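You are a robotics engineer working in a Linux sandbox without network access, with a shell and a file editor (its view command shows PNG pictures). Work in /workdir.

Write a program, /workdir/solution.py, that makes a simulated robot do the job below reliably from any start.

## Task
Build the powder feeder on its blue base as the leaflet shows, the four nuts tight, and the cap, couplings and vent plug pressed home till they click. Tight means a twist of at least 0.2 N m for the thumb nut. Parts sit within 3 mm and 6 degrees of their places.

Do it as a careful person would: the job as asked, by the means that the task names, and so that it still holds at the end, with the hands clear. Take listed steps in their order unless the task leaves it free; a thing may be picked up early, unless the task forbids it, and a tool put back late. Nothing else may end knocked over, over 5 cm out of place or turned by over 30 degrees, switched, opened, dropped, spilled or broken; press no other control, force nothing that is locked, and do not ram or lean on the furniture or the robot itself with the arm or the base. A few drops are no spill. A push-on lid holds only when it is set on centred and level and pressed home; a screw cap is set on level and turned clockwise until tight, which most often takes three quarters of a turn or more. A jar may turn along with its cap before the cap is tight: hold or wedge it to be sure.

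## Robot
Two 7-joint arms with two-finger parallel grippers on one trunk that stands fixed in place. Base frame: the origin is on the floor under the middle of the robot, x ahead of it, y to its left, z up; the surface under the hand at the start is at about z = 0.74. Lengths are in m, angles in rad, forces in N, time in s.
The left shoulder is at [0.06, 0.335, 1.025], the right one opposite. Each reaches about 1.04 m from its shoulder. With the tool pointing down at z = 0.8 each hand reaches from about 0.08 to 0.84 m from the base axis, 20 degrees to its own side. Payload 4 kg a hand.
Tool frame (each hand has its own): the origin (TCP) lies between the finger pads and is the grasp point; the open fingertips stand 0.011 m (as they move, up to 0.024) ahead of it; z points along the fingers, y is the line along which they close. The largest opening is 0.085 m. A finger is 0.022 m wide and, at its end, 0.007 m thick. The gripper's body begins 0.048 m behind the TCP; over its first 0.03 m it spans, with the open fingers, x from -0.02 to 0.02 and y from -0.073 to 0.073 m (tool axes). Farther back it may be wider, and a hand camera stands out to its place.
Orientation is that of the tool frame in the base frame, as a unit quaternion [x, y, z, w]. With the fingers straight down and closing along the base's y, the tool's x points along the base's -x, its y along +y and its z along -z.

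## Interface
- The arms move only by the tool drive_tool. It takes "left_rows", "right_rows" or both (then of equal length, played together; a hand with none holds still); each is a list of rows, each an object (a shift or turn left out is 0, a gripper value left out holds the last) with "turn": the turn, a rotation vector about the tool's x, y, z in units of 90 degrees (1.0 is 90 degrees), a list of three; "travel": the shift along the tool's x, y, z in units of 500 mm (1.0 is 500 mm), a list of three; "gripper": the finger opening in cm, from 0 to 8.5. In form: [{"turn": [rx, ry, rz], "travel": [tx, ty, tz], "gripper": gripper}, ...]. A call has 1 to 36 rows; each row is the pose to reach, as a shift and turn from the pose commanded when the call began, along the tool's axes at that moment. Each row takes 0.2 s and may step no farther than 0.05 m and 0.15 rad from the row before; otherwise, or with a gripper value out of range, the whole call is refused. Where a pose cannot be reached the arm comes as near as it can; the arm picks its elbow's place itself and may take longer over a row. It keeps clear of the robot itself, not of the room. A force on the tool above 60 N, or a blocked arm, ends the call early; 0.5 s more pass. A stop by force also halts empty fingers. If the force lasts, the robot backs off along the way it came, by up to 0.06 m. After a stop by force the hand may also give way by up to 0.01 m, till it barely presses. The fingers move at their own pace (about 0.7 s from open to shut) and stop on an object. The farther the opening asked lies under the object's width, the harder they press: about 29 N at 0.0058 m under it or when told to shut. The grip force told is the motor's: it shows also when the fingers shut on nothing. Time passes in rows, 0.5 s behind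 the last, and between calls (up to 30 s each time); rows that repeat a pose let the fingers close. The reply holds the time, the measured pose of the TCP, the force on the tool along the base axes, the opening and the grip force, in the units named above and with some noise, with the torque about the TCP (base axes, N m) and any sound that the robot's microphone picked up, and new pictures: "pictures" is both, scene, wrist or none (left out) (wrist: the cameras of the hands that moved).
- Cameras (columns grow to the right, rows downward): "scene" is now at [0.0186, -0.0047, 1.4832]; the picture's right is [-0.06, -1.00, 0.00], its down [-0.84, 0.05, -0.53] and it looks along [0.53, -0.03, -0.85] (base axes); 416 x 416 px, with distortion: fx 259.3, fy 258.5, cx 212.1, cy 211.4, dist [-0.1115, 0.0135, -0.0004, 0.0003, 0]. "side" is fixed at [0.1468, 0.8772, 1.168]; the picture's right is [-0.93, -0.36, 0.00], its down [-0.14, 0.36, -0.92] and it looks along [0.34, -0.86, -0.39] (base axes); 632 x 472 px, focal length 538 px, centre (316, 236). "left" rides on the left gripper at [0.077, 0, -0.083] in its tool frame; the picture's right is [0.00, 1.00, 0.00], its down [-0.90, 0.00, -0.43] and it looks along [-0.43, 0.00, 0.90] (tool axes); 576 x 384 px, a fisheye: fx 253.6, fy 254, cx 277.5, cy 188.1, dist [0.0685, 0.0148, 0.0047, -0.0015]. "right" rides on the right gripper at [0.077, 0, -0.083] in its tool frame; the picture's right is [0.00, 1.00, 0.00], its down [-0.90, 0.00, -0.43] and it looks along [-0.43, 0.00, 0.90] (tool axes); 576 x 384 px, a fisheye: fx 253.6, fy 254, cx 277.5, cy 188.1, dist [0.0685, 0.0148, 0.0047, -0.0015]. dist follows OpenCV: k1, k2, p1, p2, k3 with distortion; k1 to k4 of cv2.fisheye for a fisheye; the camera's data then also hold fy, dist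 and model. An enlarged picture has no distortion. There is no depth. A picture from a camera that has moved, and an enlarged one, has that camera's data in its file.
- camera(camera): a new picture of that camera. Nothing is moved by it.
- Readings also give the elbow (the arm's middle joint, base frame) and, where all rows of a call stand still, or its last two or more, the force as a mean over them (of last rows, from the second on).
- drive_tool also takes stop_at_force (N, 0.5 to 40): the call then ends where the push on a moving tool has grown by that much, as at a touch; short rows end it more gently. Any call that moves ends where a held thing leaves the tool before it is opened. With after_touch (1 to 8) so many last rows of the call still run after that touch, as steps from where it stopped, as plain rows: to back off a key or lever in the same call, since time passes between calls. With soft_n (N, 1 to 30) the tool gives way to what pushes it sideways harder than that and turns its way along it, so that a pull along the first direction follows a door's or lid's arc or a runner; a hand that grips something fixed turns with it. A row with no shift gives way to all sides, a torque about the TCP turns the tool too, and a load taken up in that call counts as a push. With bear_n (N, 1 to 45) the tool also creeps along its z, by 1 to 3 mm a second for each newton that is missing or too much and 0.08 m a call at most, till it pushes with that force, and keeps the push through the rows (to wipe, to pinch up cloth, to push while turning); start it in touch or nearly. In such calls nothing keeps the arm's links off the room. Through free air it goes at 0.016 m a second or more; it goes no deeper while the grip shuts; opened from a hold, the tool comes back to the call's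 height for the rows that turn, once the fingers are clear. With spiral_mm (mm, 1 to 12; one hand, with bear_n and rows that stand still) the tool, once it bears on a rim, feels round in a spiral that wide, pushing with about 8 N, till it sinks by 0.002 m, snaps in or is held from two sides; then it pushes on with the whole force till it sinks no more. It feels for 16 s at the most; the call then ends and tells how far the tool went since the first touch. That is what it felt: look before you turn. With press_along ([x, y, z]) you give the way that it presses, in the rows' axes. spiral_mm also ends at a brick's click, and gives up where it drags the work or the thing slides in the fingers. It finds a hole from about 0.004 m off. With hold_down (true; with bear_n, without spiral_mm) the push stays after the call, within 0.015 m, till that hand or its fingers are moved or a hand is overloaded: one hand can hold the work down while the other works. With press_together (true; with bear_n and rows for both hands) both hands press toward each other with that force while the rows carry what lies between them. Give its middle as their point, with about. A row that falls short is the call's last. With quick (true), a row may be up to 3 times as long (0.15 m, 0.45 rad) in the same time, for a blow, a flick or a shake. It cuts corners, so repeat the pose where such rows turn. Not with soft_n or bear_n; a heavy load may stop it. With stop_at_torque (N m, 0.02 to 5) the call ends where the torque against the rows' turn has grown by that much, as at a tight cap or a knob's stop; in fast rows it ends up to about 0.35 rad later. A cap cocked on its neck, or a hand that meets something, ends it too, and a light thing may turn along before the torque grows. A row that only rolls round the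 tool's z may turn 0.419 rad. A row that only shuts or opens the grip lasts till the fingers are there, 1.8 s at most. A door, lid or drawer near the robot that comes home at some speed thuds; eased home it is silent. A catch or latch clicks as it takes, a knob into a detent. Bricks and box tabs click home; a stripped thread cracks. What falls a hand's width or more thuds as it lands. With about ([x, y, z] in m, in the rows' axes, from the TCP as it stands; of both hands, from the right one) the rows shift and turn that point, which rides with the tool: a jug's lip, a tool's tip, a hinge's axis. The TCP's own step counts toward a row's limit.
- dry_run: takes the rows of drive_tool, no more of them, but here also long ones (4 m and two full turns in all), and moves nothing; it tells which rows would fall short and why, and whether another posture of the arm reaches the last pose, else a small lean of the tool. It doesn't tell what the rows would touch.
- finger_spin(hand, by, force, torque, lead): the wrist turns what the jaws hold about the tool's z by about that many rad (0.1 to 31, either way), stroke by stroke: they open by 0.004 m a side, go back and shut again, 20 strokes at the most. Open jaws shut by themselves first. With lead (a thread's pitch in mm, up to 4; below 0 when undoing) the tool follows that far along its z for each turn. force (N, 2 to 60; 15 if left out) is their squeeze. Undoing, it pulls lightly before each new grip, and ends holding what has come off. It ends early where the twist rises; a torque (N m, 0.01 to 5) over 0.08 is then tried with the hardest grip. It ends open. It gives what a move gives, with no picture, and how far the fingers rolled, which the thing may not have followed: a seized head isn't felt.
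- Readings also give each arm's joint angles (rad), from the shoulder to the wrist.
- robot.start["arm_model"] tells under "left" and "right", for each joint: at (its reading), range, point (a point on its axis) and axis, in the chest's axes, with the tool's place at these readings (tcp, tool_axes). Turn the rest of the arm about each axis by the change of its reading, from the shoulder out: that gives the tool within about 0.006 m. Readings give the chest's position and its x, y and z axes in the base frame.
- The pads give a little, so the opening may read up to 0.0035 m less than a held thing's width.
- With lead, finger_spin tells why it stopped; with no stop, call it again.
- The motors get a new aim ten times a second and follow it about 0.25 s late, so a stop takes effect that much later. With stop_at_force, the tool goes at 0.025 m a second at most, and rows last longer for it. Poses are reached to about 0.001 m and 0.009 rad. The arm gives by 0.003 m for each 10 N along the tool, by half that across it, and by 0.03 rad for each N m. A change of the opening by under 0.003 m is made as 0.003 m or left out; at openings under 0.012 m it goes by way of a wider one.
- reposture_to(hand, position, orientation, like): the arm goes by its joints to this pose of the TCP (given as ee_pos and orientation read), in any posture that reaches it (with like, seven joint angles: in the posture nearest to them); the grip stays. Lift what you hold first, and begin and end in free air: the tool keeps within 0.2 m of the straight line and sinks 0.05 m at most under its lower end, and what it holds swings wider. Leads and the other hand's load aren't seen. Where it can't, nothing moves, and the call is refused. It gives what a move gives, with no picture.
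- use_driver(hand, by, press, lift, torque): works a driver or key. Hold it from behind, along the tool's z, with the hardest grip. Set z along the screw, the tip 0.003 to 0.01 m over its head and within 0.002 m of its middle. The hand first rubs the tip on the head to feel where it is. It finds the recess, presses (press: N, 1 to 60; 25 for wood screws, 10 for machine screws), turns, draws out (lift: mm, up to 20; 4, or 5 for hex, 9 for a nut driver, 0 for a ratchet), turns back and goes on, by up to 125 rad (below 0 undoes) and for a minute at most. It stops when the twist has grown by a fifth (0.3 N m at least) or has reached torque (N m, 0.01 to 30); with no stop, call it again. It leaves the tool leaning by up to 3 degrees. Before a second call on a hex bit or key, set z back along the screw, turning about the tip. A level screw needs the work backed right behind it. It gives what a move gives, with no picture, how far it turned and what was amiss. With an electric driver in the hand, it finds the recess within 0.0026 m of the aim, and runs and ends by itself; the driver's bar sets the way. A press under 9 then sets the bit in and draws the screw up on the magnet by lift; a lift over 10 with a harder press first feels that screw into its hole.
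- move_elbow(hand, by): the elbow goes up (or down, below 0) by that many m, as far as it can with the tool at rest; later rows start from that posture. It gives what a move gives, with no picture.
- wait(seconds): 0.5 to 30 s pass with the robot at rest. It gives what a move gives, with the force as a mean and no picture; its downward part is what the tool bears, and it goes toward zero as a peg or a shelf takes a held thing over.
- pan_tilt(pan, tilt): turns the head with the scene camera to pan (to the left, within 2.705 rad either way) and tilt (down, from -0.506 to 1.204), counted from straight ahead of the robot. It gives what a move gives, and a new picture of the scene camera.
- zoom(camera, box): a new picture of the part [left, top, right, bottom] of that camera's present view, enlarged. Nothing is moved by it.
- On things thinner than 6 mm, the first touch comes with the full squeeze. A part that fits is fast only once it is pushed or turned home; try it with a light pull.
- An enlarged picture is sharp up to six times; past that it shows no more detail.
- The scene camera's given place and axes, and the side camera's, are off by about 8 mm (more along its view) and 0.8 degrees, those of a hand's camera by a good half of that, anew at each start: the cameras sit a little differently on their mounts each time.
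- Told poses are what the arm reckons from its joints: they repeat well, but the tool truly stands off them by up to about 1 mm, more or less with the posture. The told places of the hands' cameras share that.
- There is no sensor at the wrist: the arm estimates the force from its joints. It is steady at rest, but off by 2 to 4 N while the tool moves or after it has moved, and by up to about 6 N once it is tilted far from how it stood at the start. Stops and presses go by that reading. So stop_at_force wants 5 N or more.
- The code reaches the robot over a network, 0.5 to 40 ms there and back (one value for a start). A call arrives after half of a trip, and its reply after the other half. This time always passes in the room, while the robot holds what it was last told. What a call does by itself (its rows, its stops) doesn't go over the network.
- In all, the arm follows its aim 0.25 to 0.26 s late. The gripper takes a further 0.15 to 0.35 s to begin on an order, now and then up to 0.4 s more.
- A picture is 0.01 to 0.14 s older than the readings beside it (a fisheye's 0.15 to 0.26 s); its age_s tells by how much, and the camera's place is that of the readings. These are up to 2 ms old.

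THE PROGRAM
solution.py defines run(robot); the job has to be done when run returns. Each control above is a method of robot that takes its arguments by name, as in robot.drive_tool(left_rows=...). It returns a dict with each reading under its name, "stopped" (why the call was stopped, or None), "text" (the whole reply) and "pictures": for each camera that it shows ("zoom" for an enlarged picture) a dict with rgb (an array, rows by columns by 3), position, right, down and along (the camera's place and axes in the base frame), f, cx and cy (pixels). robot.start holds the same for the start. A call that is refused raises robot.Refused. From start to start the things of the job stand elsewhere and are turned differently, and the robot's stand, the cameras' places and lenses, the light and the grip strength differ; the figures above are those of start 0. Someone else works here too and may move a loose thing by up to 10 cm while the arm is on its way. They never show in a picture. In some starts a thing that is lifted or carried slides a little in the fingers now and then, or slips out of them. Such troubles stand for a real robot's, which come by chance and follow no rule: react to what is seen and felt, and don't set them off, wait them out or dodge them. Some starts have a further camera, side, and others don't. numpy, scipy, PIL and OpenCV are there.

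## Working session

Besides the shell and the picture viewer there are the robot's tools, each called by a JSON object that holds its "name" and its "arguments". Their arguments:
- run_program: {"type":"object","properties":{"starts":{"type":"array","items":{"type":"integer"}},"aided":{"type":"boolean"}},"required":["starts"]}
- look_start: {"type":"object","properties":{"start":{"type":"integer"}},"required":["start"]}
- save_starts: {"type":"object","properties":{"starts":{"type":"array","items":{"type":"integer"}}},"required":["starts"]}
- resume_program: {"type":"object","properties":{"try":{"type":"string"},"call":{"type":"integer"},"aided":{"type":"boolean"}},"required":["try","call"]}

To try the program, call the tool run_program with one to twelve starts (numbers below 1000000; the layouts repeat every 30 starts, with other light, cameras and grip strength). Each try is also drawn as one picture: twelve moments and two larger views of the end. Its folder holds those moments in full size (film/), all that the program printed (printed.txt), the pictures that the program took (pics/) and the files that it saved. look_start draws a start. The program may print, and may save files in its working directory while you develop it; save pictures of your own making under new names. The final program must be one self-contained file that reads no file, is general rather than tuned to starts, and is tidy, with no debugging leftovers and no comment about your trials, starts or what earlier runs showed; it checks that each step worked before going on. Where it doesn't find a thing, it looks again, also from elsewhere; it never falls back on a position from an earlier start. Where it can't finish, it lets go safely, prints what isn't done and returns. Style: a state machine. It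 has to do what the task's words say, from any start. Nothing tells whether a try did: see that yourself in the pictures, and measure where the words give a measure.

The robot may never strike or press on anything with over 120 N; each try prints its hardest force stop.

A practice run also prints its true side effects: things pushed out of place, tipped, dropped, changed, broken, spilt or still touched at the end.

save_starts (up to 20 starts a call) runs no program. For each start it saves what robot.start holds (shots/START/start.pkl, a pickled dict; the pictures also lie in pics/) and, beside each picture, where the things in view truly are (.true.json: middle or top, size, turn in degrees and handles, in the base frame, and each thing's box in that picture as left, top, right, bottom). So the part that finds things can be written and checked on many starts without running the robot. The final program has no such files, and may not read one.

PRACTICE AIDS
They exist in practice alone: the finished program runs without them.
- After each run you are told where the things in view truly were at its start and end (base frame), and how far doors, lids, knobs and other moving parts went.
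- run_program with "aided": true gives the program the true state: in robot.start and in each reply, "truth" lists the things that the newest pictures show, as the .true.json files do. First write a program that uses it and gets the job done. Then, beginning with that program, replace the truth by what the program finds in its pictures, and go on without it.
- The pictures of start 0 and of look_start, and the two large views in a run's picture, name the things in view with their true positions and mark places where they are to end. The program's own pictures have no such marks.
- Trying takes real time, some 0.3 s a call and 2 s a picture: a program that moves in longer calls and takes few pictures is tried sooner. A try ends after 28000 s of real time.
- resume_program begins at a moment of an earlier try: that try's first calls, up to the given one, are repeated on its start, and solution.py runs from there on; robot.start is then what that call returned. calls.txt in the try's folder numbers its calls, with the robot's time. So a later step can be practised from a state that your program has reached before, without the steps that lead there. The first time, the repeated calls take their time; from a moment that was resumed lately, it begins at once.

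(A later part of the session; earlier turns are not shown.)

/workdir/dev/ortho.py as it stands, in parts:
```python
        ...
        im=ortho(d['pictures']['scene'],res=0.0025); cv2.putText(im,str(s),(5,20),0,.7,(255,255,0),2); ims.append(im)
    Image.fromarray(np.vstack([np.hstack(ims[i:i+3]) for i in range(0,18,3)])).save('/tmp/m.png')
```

```bash
cd /workdir; sed 's/array//g; s/  */ /g; s/[()]//g; s/\.,/,/g' runs/007*/log.txt | cut -c1-200 | awk 'NR<=11 || (NR>22 && NR<37) || NR>52'
```

```text
right base 0 [-0.1, -0.3, -0.1], [ 2, -2, 4.] [-0. , -0.3, -0.1], [ 2, -2, 4.] [-0.161, 0.723, -1.211, 1.728, 0.721, 1.215, 1.902]
right base 60 [-0.2, -0.4, -0.2], [-4, 5, 2.] [-0.2, -0.4, -0.2], [-4, 5, 2.] [-0.099, 0.555, -0.96, 1.78, 0.511, 1.084, 1.056]
right base 120 [-0.6, -0.1, -0.4], [ 2, 1, -3.] [-0.4, 0. , -0.6], [2, 4, 0.] [0.07, 0.419, -0.681, 1.845, 0.309, 0.988, 0.164]
right base 180 [ 0.2, 0.3, -0.9], [-2, -0, -2.] [ 0. , 0.1, -0.6], [-4, -2, 2.] [0.295, 0.375, -0.436, 1.843, 0.192, 0.965, -0.815]
right base 240 [ 0. , -0.2, -0.2], [1, 2, 2.] [ 0.2, -0.1, -0.4], [ 1, 2, -0.] [0.508, 0.382, -0.176, 1.792, 0.077, 0.976, -1.759]
right base 180 [-0.3, 0.2, 0.1], [4, 2, 2.] [ 0. , 0. , -0.1], [ 2, 4, -2.] [0.283, 0.295, -0.436, 1.73, 0.131, 1.145, -0.754]
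right base 90 [ 0.3, -0.7, -0. ], [1, 1, 3.] [ 0. , -0.2, -0.1], [1, 1, 1.] [0.005, 0.483, -0.73, 1.655, 0.346, 1.14, 0.75]
right base 90 [-0.1, -0.5, 0.2], [ 0, -3, -0.] [ 0.2, -0.2, -0.1], [1, 1, 3.] [-0.016, 0.337, -0.806, 1.869, 0.279, 1.051, 0.668]
right base 90 [ 0. , 0.3, -1.1], [-0, 6, 1.] [-0.3, -0.1, -0.6], [1, 1, 1.] [0.106, 0.468, -0.759, 1.693, 0.347, 1.126, 0.607]
right base 90 [-0.4, -0.4, -0.3], [6, 0, 3.] [-0.2, -0.1, -0.6], [1, 1, 3.] [-0.133, 0.365, -0.782, 1.829, 0.288, 1.063, 0.815]
right base 0 [-0. , 0.6, -0.7], [-2, -4, -2.] [-0.1, 0.3, -0.5], [ 0, -4, -2.] [-0.15, 0.595, -1.168, 1.616, 0.567, 1.311, 2.033]
step 0.0002 [ 0.4, -1. , -0.7], [-2, 2, -2.], [-1.3, -1.4, -0.3]
step 0.0002 [ 0.1, -0.2, -0.9], [-2, 2, -2.], [-0.7, -0.9, 0.3]
step 0.0002 [-0.1, -0.3, -0.4], [-2, 2, -2.], [-1.2, -2.0, -0.4]
step 0.0005 [ 0.4, -0.8, -0.7], [-2, 2, -2.], [-0.8, -1.2, -0.3]
step 0.0005 [-0.2, -0.1, -0.3], [-2, 2, -2.], [-1.3, -1.6, 0.0]
step -0.0003 [0.3, 0.2, 0.2], [-2, 2, -2.], [-1.2, -1.7, -0.1]
step -0.0003 [ 0.6, -0.6, -0.3], [ 0, 2, -2.], [-0.8, -0.8, 2.0]
step -0.001 [ 0.8, -0.5, -0.1], [ 0, 2, -4.], [-0.8, 0.7, 0.0]
left base 0 [-0.4, -0.1, 0.3], [ 2, -2, -4.] [-0.6, 0. , 0.2], [ 2, -2, -4.] [0.559, 0.773, -0.634, 1.229, 0.45, 1.276, 1.962]
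left base 60 [ 0.1, -0.1, 0.3], [ 1, 3, -2.] [-0.1, -0.2, 0. ], [ 3, 2, -4.] [0.651, 0.682, -0.393, 1.312, 0.262, 1.201, 1.037]
left base 120 [-0.2, -0.5, 0.2], [-2, 1, -0.] [ 0. , -0.3, -0.1], [ 1, 2, -4.] [0.812, 0.621, -0.143, 1.375, 0.091, 1.152, 0.082]
left base 180 [ 0. , -0.7, 0.3], [ 2, 4, -2.] [ 0. , -0.7, 0.5], [ 0, 4, -4.] [0.991, 0.632, 0.11, 1.349, -0.072, 1.168, -0.873]
left base 240 [-0.7, 0. , -0.5], [-1, 2, -4.] [-0.1, 0. , 0.1], [-1, 2, -4.] [1.14, 0.688, 0.386, 1.281, -0.26, 1.22, -1.789]
left base 180 [-0.2, 0.3, 0.3], [-4, -2, 2.] [-0.1, 0.3, 0.4], [-4, -2, 0.] [1.004, 0.576, 0.138, 1.246, -0.079, 1.319, -0.871]
step 0.0002 [ 0.4, -0.2, 0.2], [-2, 0, 2.], [-0.5, 1.3, 0.2]
step 0.0002 [ 0.2, -0.4, 0. ], [-2, 0, 2.], [-0.5, 1.3, 0.1]
step 0.0002 [ 0. , -0.6, -0.2], [-2, 0, 2.], [-0.6, 1.2, 0.0]
step 0.0005 [ 0.7, -0. , 0.4], [-2, 0, 2.], [-1.3, 0.9, 0.2]
step 0.0005 [ 0.1, -0.6, -0.1], [-2, 0, 2.], [-1.3, 0.7, 0.2]
step -0.0003 [ 0.4, -0.3, 0.2], [-2, 0, 2.], [-1.2, 0.8, 0.1]
step -0.0003 [ 0.7, -0. , 0.5], [-2, 0, 2.], [-1.1, 1.0, 0.2]
step -0.001 [ 0.2, -0.5, 0. ], [-2, 0, 2.], [-0.5, 0.8, -0.2]
dict_keys['stopped', 'text', '1.77 times; it has an f, cx and cy of its own', 'pictures'] 1.77 times; it has an f, cx and cy of its own
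```

```bash
mkdir -p /workdir/src; cd /workdir
cat > src/10_geometry.py <<'E'
"""Assembles the powder feeder on its blue base.

Lengths are in mm and poses are 4x4 matrices in the robot's base frame. Parts are
found and measured by fitting their edge models to pictures of the hand cameras.
"""
import itertools
import math
from dataclasses import dataclass, field

import cv2
import numpy as np
from scipy import ndimage
from scipy.spatial.transform import Rotation

# ---------------------------------------------------------------------------
# Geometry
# ---------------------------------------------------------------------------

X, Y, Z = np.eye(3)
DEG = math.pi / 180


def unit(v):
    v = np.asarray(v, float)
    return v / (np.linalg.norm(v, axis=-1, keepdims=True) + 1e-12)


def frame(position=(0, 0, 0), axes=None):
    pose = np.eye(4)
    pose[:3, 3] = position
    if axes is not None:
        pose[:3, :3] = axes
    return pose


def shift(x=0.0, y=0.0, z=0.0):
    return frame((x, y, z))


def turn(vector):
    return frame(axes=cv2.Rodrigues(np.asarray(vector, float))[0])


def turn_z(angle):
    return turn(Z * angle)


def turn_y(angle):
    return turn(Y * angle)


def rotvec(pose):
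    return Rotation.from_matrix(pose[:3, :3]).as_rotvec()


def twist(six):
    """The pose of a shift (first three numbers) and a rotation vector (last three)."""
    return frame(six[:3]) @ turn(six[3:6])


def inverse(pose):
    back = pose[:3, :3].T
    return frame(-back @ pose[:3, 3], back)


def apply(pose, points):
    return np.asarray(points, float) @ pose[:3, :3].T + pose[:3, 3]


def place(pose):
    return pose[:3, 3].copy()


def heading(pose):
    return math.atan2(pose[1, 0], pose[0, 0])


def bearing(angle):
    return np.array([math.cos(angle), math.sin(angle), 0.0])


def wrap(angle, period=2 * math.pi):
    return (angle + period / 2) % period - period / 2


def angle_between(a, b):
    return math.acos(float(np.clip(unit(a) @ unit(b), -1, 1)))


def swing(a, b):
    """The shortest turn that takes direction a to direction b."""
    return turn(unit(np.cross(a, b)) * angle_between(a, b))


def level(position, yaw=0.0):
    return frame(position) @ turn_z(yaw)


# ---------------------------------------------------------------------------
# Solids and their edges
# ---------------------------------------------------------------------------


def circle(centre, radius, step):
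    count = int(np.clip(2 * math.pi * radius / step, 24, 200))
    a = (np.arange(count) + 0.5) * 2 * math.pi / count
    cos, sin, zero = np.cos(a), np.sin(a), np.zeros(count)
    return centre + radius * np.stack([cos, sin, zero], 1), np.stack([-sin, cos, zero], 1)


def segment(a, b, step):
    length = np.linalg.norm(b - a)
    count = int(np.clip(length / step, 1, 60))
    t = (np.arange(count)[:, None] + 0.75) / (count + 0.5)
    return a + t * (b - a), np.tile((b - a) / length, (count, 1))


class Lathe:
    """A solid of revolution. Its (radius, height) profile runs upward on the outside."""

    def __init__(self, profile, paint, at=(0, 0, 0), axes=None, clear=False):
        self.profile = np.array(profile, float)
        self.paint, self.clear = paint, clear
        self.pose = frame(at, axes)
        self.back = inverse(self.pose)
        self.faces = [(a, b) for a, b in zip(self.profile, np.roll(self.profile, -1, 0))
                      if a[0] > 0 or b[0] > 0]

    def edges(self, eye, step):
        eye = apply(self.back, eye)
        found = [circle(Z * z, r, step) for r, z in self.profile if r > 0]
        for (r0, z0), (r1, z1) in self.faces:
            if z1 - z0 < 2:
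                continue
            cos = (r0 + (r1 - r0) / (z1 - z0) * (eye[2] - z0)) / (math.hypot(*eye[:2]) + 1e-9)
            if abs(cos) < 0.97:
                for side in (-1, 1):
                    out = bearing(math.atan2(eye[1], eye[0]) + side * math.acos(cos))
                    found.append(segment((r0 + 0.02) * out + z0 * Z, (r1 + 0.02) * out + z1 * Z, step))
        return [(apply(self.pose, p), t @ self.pose[:3, :3].T) for p, t in found]

    def hit(self, eye, rays):
        """How many ray lengths from the eye each ray first meets the solid."""
        eye, rays = apply(self.back, eye), rays @ self.back[:3, :3].T
        first = np.full(len(rays), np.inf)
        flat = rays[:, 0] ** 2 + rays[:, 1] ** 2
        mixed = rays[:, :2] @ eye[:2]
        off = eye[:2] @ eye[:2]
        with np.errstate(all="ignore"):
            for (r0, z0), (r1, z1) in self.faces:
                if z0 == z1:
                    t = (z0 - eye[2]) / rays[:, 2]
                    square = off + 2 * t * mixed + t * t * flat
                    inside = (square >= min(r0, r1) ** 2) & (square <= max(r0, r1) ** 2)
                    first = np.where(inside & (t > 0) & (t < first), t, first)
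                    continue
                slope = (r1 - r0) / (z1 - z0)
                r, growth = r0 + slope * (eye[2] - z0), slope * rays[:, 2]
                a, b = flat - growth ** 2, mixed - r * growth
                root = np.sqrt(b * b - a * (off - r * r))
                for t in ((-b - root) / a, (-b + root) / a):
                    z = eye[2] + t * rays[:, 2]
                    inside = (z >= min(z0, z1)) & (z <= max(z0, z1))
                    first = np.where(inside & (t > 0) & (t < first), t, first)
        return first

    def distance(self, points):
        """Distance of points from the solid; bores narrower than a finger count as filled."""
        p = apply(self.back, points)
        q = np.stack([np.hypot(p[:, 0], p[:, 1]), p[:, 2]], 1)
        nearest = np.full(len(q), np.inf)
        inside = np.zeros(len(q), bool)
        for a, b in self.faces:
            t = np.clip((q - a) @ (b - a) / ((b - a) @ (b - a)), 0, 1)
            nearest = np.minimum(nearest, np.linalg.norm(q - a - t[:, None] * (b - a), axis=1))
            if a[1] != b[1]:
                r = a[0] + (q[:, 1] - a[1]) * (b[0] - a[0]) / (b[1] - a[1])
                inside ^= ((a[1] > q[:, 1]) != (b[1] > q[:, 1])) & (q[:, 0] < r)
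        return np.where(inside, -nearest, nearest)


class Block:
    """A box with x, y and z ranges; its edges are rounded by the given radius."""

    clear = False

    def __init__(self, x, y, z, paint, rounding=0.0):
        self.low, self.high = np.array([x, y, z], float).T
        self.paint, self.rounding = paint, rounding

    def edges(self, eye, step):
        found = []
        for along in range(3):
            i, j = (along + 1) % 3, (along + 2) % 3
            for si, sj in itertools.product((-1, 1), repeat=2):
                a = self.low + self.rounding
                a[i] = (self.high if si > 0 else self.low)[i] - si * self.rounding
                a[j] = (self.high if sj > 0 else self.low)[j] - sj * self.rounding
                toward = np.array([si * (eye - a)[i], sj * (eye - a)[j]])
                if toward.max() <= 0:
                    continue
                normal = unit([1, 1] if toward.min() > 0 else np.abs(toward[::-1]))
                a[i] += si * normal[0] * self.rounding
                a[j] += sj * normal[1] * self.rounding
                b = a.copy()
                b[along] = self.high[along] - self.rounding
                found.append(segment(a, b, step))
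        return found

    def hit(self, eye, rays):
        with np.errstate(all="ignore"):
            a = (self.low + self.rounding - eye) / rays
            b = (self.high - self.rounding - eye) / rays
        enter, leave = np.minimum(a, b).max(1), np.maximum(a, b).min(1)
        return np.where((enter < leave) & (enter > 0), enter, np.inf)

    def distance(self, points):
        out = np.maximum(self.low - points, points - self.high)
        return np.linalg.norm(np.maximum(out, 0), axis=1) + np.minimum(out.max(1), 0)


class Model:
    """A rigid thing: solids, and the circles (x, y, z, r) and rectangles on their tops."""

    def __init__(self, solids, circles=(), slots=()):
        self.solids, self.circles, self.slots = solids, circles, slots
        corners = np.vstack([p for s in solids for side in (-1, 1)
                             for p, _ in s.edges(side * np.full(3, 1e4), 2.0)])
        self.low, self.high = corners.min(0), corners.max(0)
        self.middle = (self.low + self.high) / 2
        self.radius = np.linalg.norm(corners - self.middle, axis=1).max()

    def edges(self, eye, step):
        """Points on the edges, their directions and the number of the edge of each."""
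        found = [edge for solid in self.solids for edge in solid.edges(eye, step)]
        found += [circle(np.array(c[:3], float), c[3], step) for c in self.circles]
        for x, y, z, width, length in self.slots:
            corners = np.array([x, y, z]) + np.array(
                [[-1, -1, 0], [1, -1, 0], [1, 1, 0], [-1, 1, 0]]) * [width / 2, length / 2, 0]
            found += [segment(a, b, step) for a, b in zip(corners, np.roll(corners, -1, 0))]
        numbers = np.concatenate([np.full(len(p), k) for k, (p, _) in enumerate(found)])
        return np.vstack([p for p, _ in found]), np.vstack([t for _, t in found]), numbers

    def hit(self, eye, rays):
        first = np.full(len(rays), np.inf)
        for solid in self.solids:
            if not solid.clear:
                first = np.minimum(first, solid.hit(eye, rays))
        return first

    def distance(self, points):
        return np.min([solid.distance(points) for solid in self.solids], axis=0)


def hidden(eye, points, things):
    """Which points the things, (model, pose) pairs, hide from the eye."""
    rays = points - eye
    length = np.linalg.norm(rays, axis=1)
    covered = np.zeros(len(points), bool)
    for model, pose in things:
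        to_middle = apply(pose, model.middle) - eye
        along = rays @ to_middle / length
        near = ~covered & (to_middle @ to_middle - along ** 2 < model.radius ** 2)
        if near.any():
            back = inverse(pose)
            first = model.hit(apply(back, eye), rays[near] @ back[:3, :3].T)
            covered[near] = (1 - first) * length[near] > 0.25
    return covered
E
cat > dev/devlib.py <<'E'
import glob,pickle,sys,os,time
from PIL import Image
for _f in sorted(glob.glob('/workdir/src/[0-9]*.py')):
    exec(compile(open(_f).read(),_f,'exec'))
np.set_printoptions(precision=2,suppress=True,linewidth=160)
def tile(ims,cols,path='/tmp/m.png',scale=1):
    ims=[cv2.resize(i,None,fx=scale,fy=scale,interpolation=cv2.INTER_AREA) if scale!=1 else i for i in ims]
    h=max(i.shape[0] for i in ims);w=max(i.shape[1] for i in ims)
    W=np.zeros((h*((len(ims)+cols-1)//cols),w*cols,3),np.uint8)
    for k,i in enumerate(ims):
        if i.ndim==2: i=np.dstack([i]*3)
        W[h*(k//cols):h*(k//cols)+i.shape[0],w*(k%cols):w*(k%cols)+i.shape[1]]=i
    Image.fromarray(W).save(path)
def label(im,t,y=16):
    im=np.ascontiguousarray(im).copy(); cv2.putText(im,str(t),(4,y),0,.55,(0,0,0),3); cv2.putText(im,str(t),(4,y),0,.55,(255,255,0),1); return im
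E
python3 - <<'E'
exec(open('/workdir/dev/devlib.py').read())
D=pickle.load(open('/workdir/runs/007_start0/calib.pkl','rb'))
ims=[label(d['zoom']['rgb'],(d['h'],d['g'])) for d in D if d['name']=='fingers']
tile([ims[0],ims[2],ims[4],ims[5],ims[7],ims[9]],3,scale=0.8)
for d in D[:3]:
    z=d['zoom']; print({k:v for k,v in z.items() if k!='rgb'}, d['wide']['position'],d['wide']['right'],d['w']['right_ee_pos'])
E
```

```text
Traceback (most recent call last):
  File "<stdin>", line 6, in <module>
KeyError: 'right_ee_pos'
```

View /tmp/m.png

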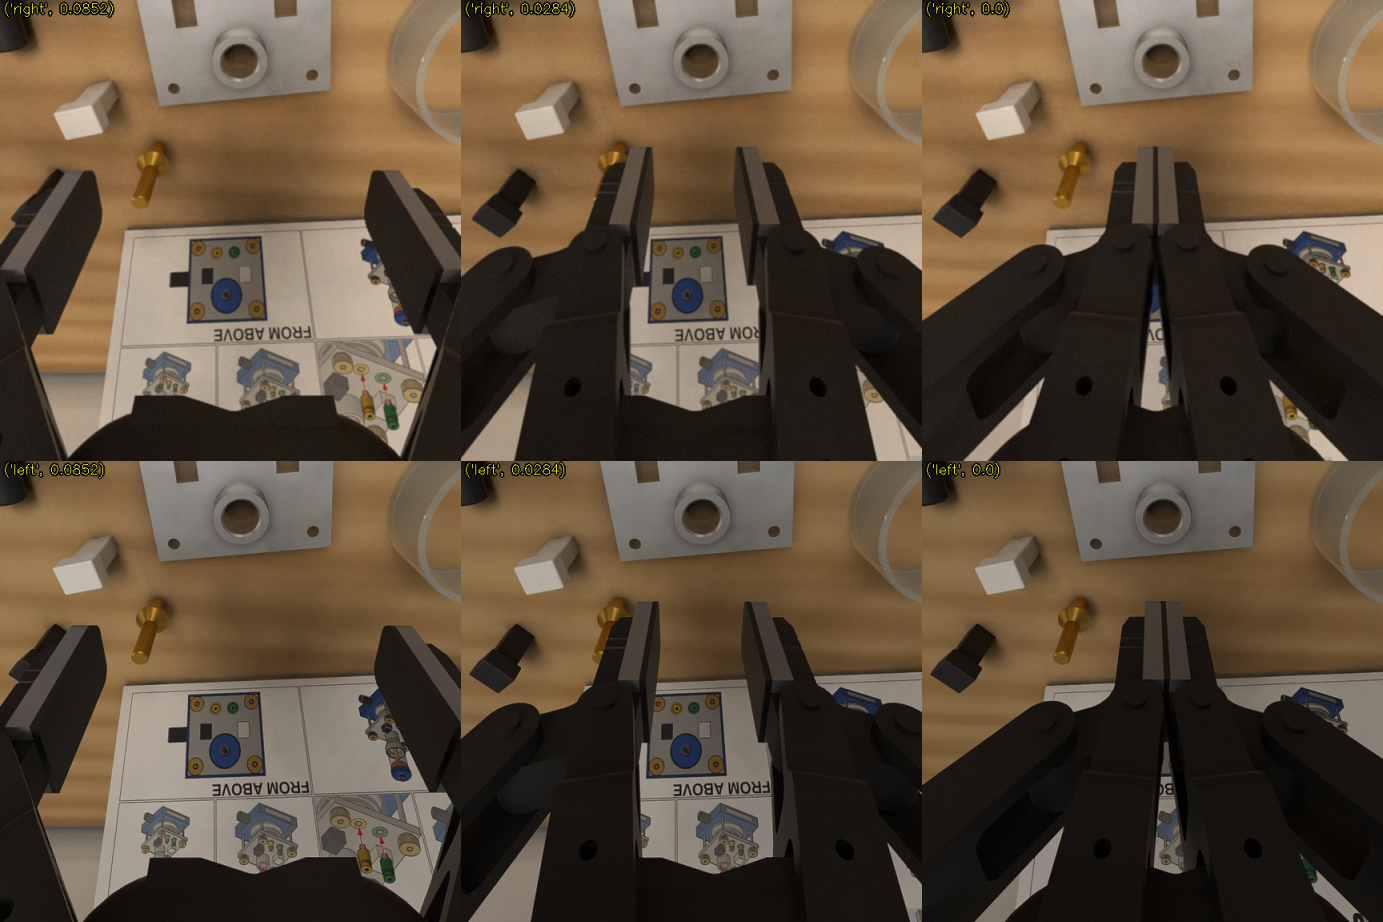

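```bash
cd /workdir; python3 - <<'E'
exec(open('/workdir/dev/devlib.py').read())
A=[]
for s in range(30):
    d=pickle.load(open(f'shots/{s}/start.pkl','rb'))
    for h in('left','right'):
        c=d['pictures'][h]; R=Rotation.from_quat(d[h+'_orientation']).as_matrix()
        C=np.array([c['right'],c['down'],c['along']]).T
        A.append(np.r_[R.T@(c['position']-d[h+'_ee_pos'])*1000,(R.T@C)[:,2]*1000,(R.T@C)[:,0]*1000])
    if s<8: print([ (d['pictures'][h]['f'],d['pictures'][h]['cx'],d['pictures'][h]['cy'],d['pictures'][h]['rgb'].shape) for h in('left','right','scene')])
A=np.array(A);print(A.mean(0),A.std(0),np.degrees(np.arctan2(A[:,3].mean(),A[:,5].mean())))
E
cat > src/30_vision.py <<'E'


# ---------------------------------------------------------------------------
# Pictures and model fitting
# ---------------------------------------------------------------------------

TOLD_MOUNT = frame((77.0, 0.0, -83.0), [[0, -1, 0], [1, 0, 0], [0, 0, 1]]) @ turn(X * 25.5 * DEG)
EDGE_BINS = 8


def sample(image, uv):
    """Bilinear values of an image at pixel positions of any shape."""
    flat = uv.reshape(-1, 2).astype(np.float32) - 0.5
    padded = np.zeros((-(-len(flat) // 512) * 512, 2), np.float32)
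    padded[:len(flat)] = flat
    values = cv2.remap(image, padded.reshape(-1, 512, 2), None, cv2.INTER_LINEAR,
                       borderMode=cv2.BORDER_CONSTANT)
    return values.reshape(len(padded), -1)[:len(flat)].reshape(uv.shape[:-1] + image.shape[2:])


class View:
    """A picture, its camera's pose, and the things that rode with the camera."""

    def __init__(self, picture, mount=TOLD_MOUNT, riders=()):
        self.rgb = np.ascontiguousarray(picture["rgb"])
        self.focal = np.array([picture["f"], picture.get("fy", picture["f"])])
        self.centre = np.array([picture["cx"], picture["cy"]])
        self.size = np.array(self.rgb.shape[1::-1])
        self.lens = picture["dist"] if picture.get("model") == "fisheye" else None
        axes = np.array([picture["right"], picture["down"], picture["along"]]).T
        told = frame(1000 * np.array(picture["position"]), Rotation.from_matrix(axes).as_matrix())
        self.tool = told @ inverse(TOLD_MOUNT)
        self.riders = [(model, self.tool @ pose) for model, pose in riders]
        self.cache = {}
        self.set_mount(mount)

    def set_mount(self, mount):
        self.pose = self.tool @ mount
        self.back, self.eye = inverse(self.pose), place(self.pose)

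    def image_of(self, local):
        """Pixels of points given in the camera's frame."""
        if self.lens is None:
            return self.centre + self.focal * local[..., :2] / np.maximum(local[..., 2:], 1e-3)
        radius = np.linalg.norm(local[..., :2], axis=-1, keepdims=True) + 1e-9
        angle = np.arctan2(radius, local[..., 2:])
        bent = angle * (1 + sum(k * angle ** (2 * i + 2) for i, k in enumerate(self.lens)))
        return self.centre + self.focal * local[..., :2] / radius * bent

    def project(self, points):
        return self.image_of(apply(self.back, points))

    def rays(self, uv):
        local = (np.asarray(uv, float) - self.centre) / self.focal
        return np.concatenate([local, np.ones_like(local[..., :1])], -1) @ self.pose[:3, :3].T

    def on_level(self, uv, z):
        rays = self.rays(uv)
        return self.eye + rays * (z - self.eye[2]) / rays[..., 2:]

    def contains(self, uv, margin=3):
        return np.all((uv > margin) & (uv < self.size - margin), axis=-1)

    def scale(self, point):
        """Pixels per mm at a point."""
        return self.focal[0] / max(apply(self.back, point)[2], 1.0)

    def gradients(self):
        """Gradients along u and v of brightness and colour, in units of the picture's grain."""
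        if "gradients" not in self.cache:
            log = np.log(self.rgb.astype(np.float32) + 30)
            red, green, blue = np.moveaxis(log, 2, 0)
            planes = [cv2.GaussianBlur(plane, (0, 0), blur) for plane, blur in (
                ((red + green + blue) / 3, 0.9), ((red - blue) / 2, 1.2), (green - (red + blue) / 2, 1.2))]
            slopes = []
            for plane in planes:
                both = np.dstack([cv2.Scharr(plane, -1, 1, 0), cv2.Scharr(plane, -1, 0, 1)]) / 32
                slopes.append(both / max(1.5 * np.median(np.abs(both[::3, ::3])), 0.0012))
            self.cache["gradients"] = [np.ascontiguousarray(np.dstack([s[..., k] for s in slopes]))
                                       for k in (0, 1)]
        return self.cache["gradients"]

    def edge_maps(self, blur):
        """For each edge direction, how close each pixel is to a sharp edge of that direction."""
        if "ridges" not in self.cache:
            gu, gv = self.gradients()
            uu, vv, uv = (gu * gu).sum(2), (gv * gv).sum(2), (gu * gv).sum(2)
            angle = 0.5 * np.arctan2(2 * uv, uu - vv)
            strength = np.sqrt((uu + vv + np.hypot(uu - vv, 2 * uv)) / 2)
            grid = np.dstack(np.meshgrid(np.arange(self.size[0]), np.arange(self.size[1]))) + 0.5
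            across = np.dstack([np.cos(angle), np.sin(angle)])
            ridge = strength >= np.maximum(sample(strength, grid + across), sample(strength, grid - across))
            sharp = strength - np.minimum(sample(strength, grid + 3 * across), sample(strength, grid - 3 * across))
            self.cache["ridges"] = (ridge * edge_weight(sharp)).astype(np.float32), angle
        blur = int(np.clip(round(blur), 1, 12))
        if blur not in self.cache:
            weight, angle = self.cache["ridges"]
            disc = cv2.getStructuringElement(cv2.MORPH_ELLIPSE, (2 * blur + 1,) * 2)
            maps = []
            for k in range(EDGE_BINS):
                along = np.abs(wrap(angle - k * math.pi / EDGE_BINS, math.pi)) < 0.85 * math.pi / EDGE_BINS
                maps.append(cv2.GaussianBlur(cv2.dilate(weight * along, disc), (0, 0), 0.6 * blur))
            self.cache[blur] = np.array(maps)
        return self.cache[blur]

    def forget(self):
        self.cache.clear()


def edge_weight(strength):
    """0 for grain, near 1 for a plain edge."""
    excess = np.maximum(strength - 1.5, 0)
    return excess / (excess + 2.5)


class Outline:
    """The points on a model's edges that a view shows, with the edges' normals in the picture."""

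    def __init__(self, view, model, pose, others=(), spacing=5.0):
        self.view = view
        self.scale = view.scale(apply(pose, model.middle))
        local, tangents, numbers = model.edges(apply(inverse(pose), view.eye), spacing / self.scale)
        points = apply(pose, local)
        uv = view.project(points)
        keep = np.flatnonzero(view.contains(uv))
        keep = keep[~hidden(view.eye, points[keep], [(model, pose), *others, *view.riders])]
        along = view.project(points[keep] + 0.1 * tangents[keep] @ pose[:3, :3].T) - uv[keep]
        clear = np.linalg.norm(along, axis=1) > 0.012 * self.scale
        keep, along = keep[clear], unit(along[clear])
        self.local, self.points, self.uv, self.numbers = local[keep], points[keep], uv[keep], numbers[keep]
        self.along, self.normals = along, along[:, ::-1] * [1, -1]

    def __len__(self):
        return len(self.uv)

    def offsets(self, reach):
        """Offset in pixels from each point to the likeliest edge within reach, and its weight."""
        steps = np.arange(-math.ceil(reach) - 3, math.ceil(reach) + 3.1, 0.5)
        uv = (self.uv[:, None, None] + steps[None, :, None, None] * self.normals[:, None, None]
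              + np.array([-2.0, 0, 2.0])[None, None, :, None] * self.along[:, None, None])
        gu, gv = (sample(g, uv).mean(2) for g in self.view.gradients())
        profile = np.linalg.norm(gu * self.normals[:, None, :1] + gv * self.normals[:, None, 1:], axis=2)
        mid, before, after = profile[:, 6:-6], profile[:, 5:-7], profile[:, 7:-5]
        sharp = edge_weight(mid - np.minimum(profile[:, :-12], profile[:, 12:]))
        sharp *= (mid >= before) & (mid > after)
        where = steps[6:-6] + 0.25 * (after - before) / np.maximum(2 * mid - before - after, 1e-6)
        best = np.argmax(sharp * np.exp(-2 * (steps[6:-6] / reach) ** 2), axis=1)
        rows = np.arange(len(best))
        weight = sharp[rows, best]
        return np.where(weight > 0, where[rows, best], 0), weight

    def slopes(self, origin):
        """Pixels along the normals for a shift of the points and for a turn about the origin."""
        moved = np.stack([self.view.project(self.points + 0.01 * axis) - self.uv for axis in (X, Y, Z)], 1)
        by_shift = np.einsum("nij,nj->ni", moved, self.normals) / 0.01
        return np.hstack([by_shift, np.cross(self.points - origin, by_shift)])


def moved(pose, six):
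    """A pose shifted and turned about its own origin, along the axes of the base frame."""
    return frame(place(pose) + six[:3], turn(six[3:])[:3, :3] @ pose[:3, :3])


def agreement(outline, tolerance=0.25):
    """The share of an outline that lies on edges of the picture."""
    if len(outline) < 8:
        return 0.0
    reach = max(1.2, tolerance * outline.scale)
    offsets, weights = outline.offsets(2 * reach)
    return float(np.mean(np.minimum(2 * weights, 1) * np.exp(-0.5 * (offsets / reach) ** 2)))


def scan(model, poses, views, grid, step, others=()):
    """Edge score of each pose (rows) moved by each shift of the grid (columns)."""
    scores = np.zeros((len(poses), len(grid)))
    for k, pose in enumerate(poses):
        count = 0
        for view in views:
            outline = Outline(view, model, pose, others, spacing=max(4.0, view.scale(place(pose)) * step))
            if len(outline) < 8:
                continue
            maps = view.edge_maps(0.6 * step * outline.scale)
            thin = slice(None, None, len(outline) // 250 + 1)
            normals = outline.normals[thin]
            bins = np.round(np.arctan2(normals[:, 1], normals[:, 0]) * EDGE_BINS / math.pi).astype(int)
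            local = apply(view.back, outline.points[thin])[None] + (grid @ view.back[:3, :3].T)[:, None]
            u, v = np.moveaxis(np.clip(view.image_of(local), 0, view.size - 1).astype(int), 2, 0)
            scores[k] += maps[bins % EDGE_BINS, v, u].mean(1) * len(outline) ** 0.5
            count += len(outline) ** 0.5
        scores[k] /= max(count, 1)
    return scores


def lattice(reach, step, axes=(X, Y)):
    """Shifts on a grid along the axes, as far as reach (one number, or one for each axis)."""
    reach = np.broadcast_to(reach, len(axes))
    ticks = [np.arange(-(r // step), r // step + 1) * step for r in reach]
    return np.array(list(itertools.product(*ticks))) @ np.array(axes)


def polish(model, pose, views, spread, others=(), reaches=(1.2, 0.7, 0.4, 0.3), axes=None):
    """Fits a pose to the edges of the views.

    spread holds how far the pose may be off along and about each of the axes, 0 where it is known.
    """
    basis = np.kron(np.eye(2), np.eye(3) if axes is None else axes) * np.asarray(spread, float)
    total = np.zeros(6)
    for reach in reaches:
        rows, offsets, weights = [], [], []
        for view in views:
            outline = Outline(view, model, pose, others)
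            if len(outline):
                pixels = max(reach * outline.scale, 1.5)
                offset, weight = outline.offsets(pixels)
                rows.append(outline.slopes(place(pose)) @ basis / pixels)
                offsets.append(offset / pixels)
                weights.append(weight)
        if not rows:
            break
        change = robust_step(np.vstack(rows), np.concatenate(offsets), np.concatenate(weights), total)
        total += change
        pose = moved(pose, basis @ change)
    return pose


def robust_step(rows, offsets, weights, total):
    """Least squares that shrugs off wrong matches; total + result is held toward zero."""
    change = np.zeros(rows.shape[1])
    for width in (0.6, 0.45, 0.3, 0.25):
        w = weights / (1 + ((offsets - rows @ change) / width) ** 2) ** 2
        normal = rows.T @ (rows * w[:, None]) + np.eye(len(change))
        change = np.linalg.solve(normal, rows.T @ (w * offsets) - total)
    return change


def support(model, pose, views, others=()):
    outlines = [Outline(view, model, pose, others) for view in views]
    count = sum(len(outline) for outline in outlines)
    return sum(agreement(outline) * len(outline) for outline in outlines) / max(count, 1)
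E
cat >> dev/devlib.py <<'E'
def draw(view,things,others=(),up=1,col=True):
    im=cv2.resize(view.rgb,None,fx=up,fy=up,interpolation=cv2.INTER_CUBIC) if up!=1 else view.rgb.copy()
    for m,p in things:
        o=Outline(view,m,p,[t for t in things if t[0] is not m or t[1] is not p]+list(others))
        if not len(o): continue
        off,w=o.offsets(3)
        for u,a,b in zip(o.uv,off,w):
            c=(0,255,0) if b>0.2 and abs(a)<1.3 else (255,0,255)
            if up==1: im[int(u[1]),int(u[0])]=c
            else: cv2.circle(im,(int(u[0]*up),int(u[1]*up)),1,c,-1)
    return im
def ortho(view,pose,half,res,z=0):
    g=np.arange(-half,half,res)+res/2
    xx,yy=np.meshgrid(g,-g)
    return sample(view.rgb,view.project(apply(pose,np.dstack([xx,yy,np.full_like(xx,z)]))))
E
cat > /tmp/c1.py <<'E'
exec(open('/workdir/dev/devlib.py').read())
D=pickle.load(open('/workdir/runs/007_start0/calib.pkl','rb'))
print(TOLD_MOUNT)
plate=Model([Block((-68,68),(-68,68),(0,10),'m')])
def calib(views,model,pose,mount,reaches,spread=(5,5,0,0,0,.1)):
    tot=np.zeros(12)
    sp=np.r_[spread,[5,5,5,.02,.02,.02]]
    for reach in reaches:
        rows=[];offs=[];ws=[]
        for v in views:
            v.set_mount(mount); o=Outline(v,model,pose); px=max(reach*o.scale,1.5)
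            a,w=o.offsets(px)
            R=np.kron(np.eye(2),v.tool[:3,:3])
            rows.append(np.hstack([o.slopes(place(pose)),-o.slopes(v.eye)@R])*sp/px);offs.append(a/px);ws.append(w)
        ch=robust_step(np.vstack(rows),np.concatenate(offs),np.concatenate(ws),tot); tot+=ch
        pose=moved(pose,(ch*sp)[:6]); mount=moved(mount,(ch*sp)[6:])
    for v in views: v.set_mount(mount)
    return pose,mount
if __name__=='__main__':
  out={}
  for h in('left','right'):
    V=[View(d['zoom']) for d in D if d['h']==h and d['name']=='cover']
    pose=level((484,71,740),-84*DEG)
    pose,mount=calib(V,plate,pose,TOLD_MOUNT,[8,6,5,4,3,2,1.5,1,1,.7,.5])
    print(h,place(pose),heading(pose)/DEG,place(mount),rotvec(mount@inverse(TOLD_MOUNT))/DEG)
    for v in V:
        p=polish(plate,pose,[v],(5,5,5,0,0,.1)); print(place(p)-place(pose),(heading(p)-heading(pose))/DEG,support(plate,p,[v]))
    out[h]=mount
    if h=='left':
        p=polish(plate,pose,[V[0]],(5,5,5,0,0,.1))
        Image.fromarray(ortho(V[0],p,70,.125,10)).save('/tmp/m.png')
  pickle.dump(out,open('/workdir/dev/mount0.pkl','wb'))
E
python3 /tmp/c1.py
```

```text
[(253.6, 277.5, 188.1, (384, 576, 3)), (253.6, 277.5, 188.1, (384, 576, 3)), (259.3, 212.1, 211.4, (416, 416, 3))]
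[(253.6, 277.5, 188.1, (384, 576, 3)), (253.6, 277.5, 188.1, (384, 576, 3)), (234.9, 212.1, 211.4, (416, 416, 3))]
[(253.6, 277.5, 188.1, (384, 576, 3)), (253.6, 277.5, 188.1, (384, 576, 3)), (217.8, 212.1, 211.4, (416, 416, 3))]
[(253.6, 277.5, 188.1, (384, 576, 3)), (253.6, 277.5, 188.1, (384, 576, 3)), (238.2, 212.1, 211.4, (416, 416, 3))]
[(253.6, 277.5, 188.1, (384, 576, 3)), (253.6, 277.5, 188.1, (384, 576, 3)), (238.5, 212.1, 211.4, (416, 416, 3))]
[(253.6, 277.5, 188.1, (384, 576, 3)), (253.6, 277.5, 188.1, (384, 576, 3)), (221.8, 212.1, 211.4, (416, 416, 3))]
[(253.6, 277.5, 188.1, (384, 576, 3)), (253.6, 277.5, 188.1, (384, 576, 3)), (245.3, 212.1, 211.4, (416, 416, 3))]
[(253.6, 277.5, 188.1, (384, 576, 3)), (253.6, 277.5, 188.1, (384, 576, 3)), (239.6, 212.1, 211.4, (416, 416, 3))]
[  76.86    0.02  -82.87 -430.09   -0.13  902.78   -0.1  1000.      0.1 ] [0.69 0.66 0.84 1.06 1.05 0.51 1.22 0.   1.01] -25.473623277309013
[[  0.    -0.9    0.43  77.  ]
 [  1.     0.     0.     0.  ]
 [  0.     0.43   0.9  -83.  ]
 [  0.     0.     0.     1.  ]]
left [484.4   71.52 740.  ] -84.25126341219172 [ 79.25  -3.8  -77.24] [-0.24 -0.49  0.11]
[-0.14 -0.05  0.09] 0.019119197409282414 0.9985046536449249
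[ 0.03 -0.03  0.11] -0.0024887074887060172 0.9990871368210626
[-0.1  -0.01 -0.03] -0.018299303891545198 0.997432721217271
[ 0.15  0.   -0.21] -0.017932822522612326 0.9966698612288154
[ 0.03 -0.02  0.11] -0.013188893730862681 0.9970925116048178
[ 0.02 -0.03 -0.1 ] -0.0010024528777487843 0.9974005474417573
[ 0.4   0.13 -0.03] -0.022503971877575368 0.9986151788002646
[ 0.01 -0.   -0.08] 0.011221341566769958 0.9976352457179465
[0.06 0.13 0.19] -0.01069949665201268 0.9983822236185503
[-0.04  0.15 -0.07] 0.00515054605305461 0.8618338866596423
[-0.09 -0.04  0.13] 0.007260641945057929 0.9980832562412817
right [484.09  72.94 740.  ] -84.0066710391426 [ 80.62  -0.75 -78.79] [0.06 0.23 0.07]
[0.31 0.03 0.19] 0.011557000625371591 0.9905933994141191
[ 0.06 -0.04  0.18] 0.013642793769668883 0.986388893368382
[ 0.02  0.01 -0.08] 0.0032949183154307267 0.9971213781073824
[-0.02 -0.05 -0.39] -0.02763116796995999 0.9935676012251745
[-0.23 -0.13 -0.36] -0.055215942381591256 0.9914446980162716
[-0.13  0.05 -0.28] -0.027248880118811002 0.9942484084473481
[ 0.2   0.09 -0.24] -0.002113959130877664 0.9952682955879841
[ 0.01 -0.    0.01] -0.006936105545138135 0.9943581001472114
[0.03 0.02 0.09] -0.009704279619558368 0.8479623496700536
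[-0.13  0.12  0.18] 0.008195407314325293 0.9946675930476062
[ 0.04 -0.05  0.28] -0.011559931987588538 0.993905456077439
```

```bash
cd /workdir; cat > /tmp/c2.py <<'E'
exec(open('/tmp/c1.py').read().split("if __name__")[0])
M=pickle.load(open('/workdir/dev/mount0.pkl','rb'))
S=pickle.load(open('/workdir/runs/005_start0/survey.pkl','rb'))
for k,(z,t,(p,R)) in list(S.items())[:12]:
    v=View(z); print(k,R.T@(place(v.tool)-p*1000),rotvec(inverse(frame(axes=R))@v.tool)*1000)
def grid(im,half,res):
    im=im.copy()
    for t in range(-int(half//10)*10,int(half)+1,10):
        u=int((t+half)/res); 
        for s in range(-int(half//10)*10,int(half)+1,10):
            cv2.drawMarker(im,(u,int((half-s)/res)),(255,0,0),cv2.MARKER_CROSS,7,1)
        cv2.putText(im,str(t),(u-10,12),0,.35,(255,255,0),1);cv2.putText(im,str(t),(0,int((half-t)/res)+4),0,.35,(255,255,0),1)
    return im
V=[View(d['zoom'],M['left']) for d in D if d['h']=='left' and d['name']=='cover']
p=polish(plate,level((484.4,71.5,740),-84.25*DEG),[V[0]],(5,5,5,0,0,.1))
a=grid(ortho(V[0],p,75,.2,10),75,.2)
V=[View(d['zoom'],M['left']) for d in D if d['h']=='left' and d['name']=='base']
b=grid(ortho(V[1],level((400,-101.5,740),4*DEG),75,.2,30),75,.2)
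tile([a,b],2)
E
python3 /tmp/c2.py
```

```text
[[  0.    -0.9    0.43  77.  ]
 [  1.     0.     0.     0.  ]
 [  0.     0.43   0.9  -83.  ]
 [  0.     0.     0.     1.  ]]
('feeder drive base', 0) [-36.83   0.8  -90.87] [   1.8  -890.2    -0.31]
('feeder drive base', 1) [-37.02   0.85 -90.91] [  -0.22 -890.21   -2.61]
('glide ring', 0) [-35.68   0.43 -90.09] [  -0.35 -892.24   -1.78]
('glide ring', 1) [-36.     0.3  -89.75] [   0.16 -889.92   -1.82]
('metering disc', 0) [-36.18   0.46 -90.12] [  -0.78 -891.57   -0.56]
('metering disc', 1) [-35.99   0.23 -90.05] [  -0.09 -891.17   -1.36]
('chamber ring', 0) [-35.78   0.57 -90.22] [  -0.48 -891.57   -1.66]
('chamber ring', 1) [-35.81   0.31 -90.13] [  -0.31 -891.23   -0.93]
('chamber cover', 0) [-35.95   0.38 -90.15] [  -1.51 -891.35   -1.85]
('chamber cover', 1) [-35.98   0.25 -90.18] [  -1.02 -890.3    -2.22]
('white spreader shoe', 0) [-36.95   0.67 -91.16] [   0.08 -890.55   -1.76]
('white spreader shoe', 1) [-36.74   0.87 -91.16] [   0.14 -890.76   -1.02]
```

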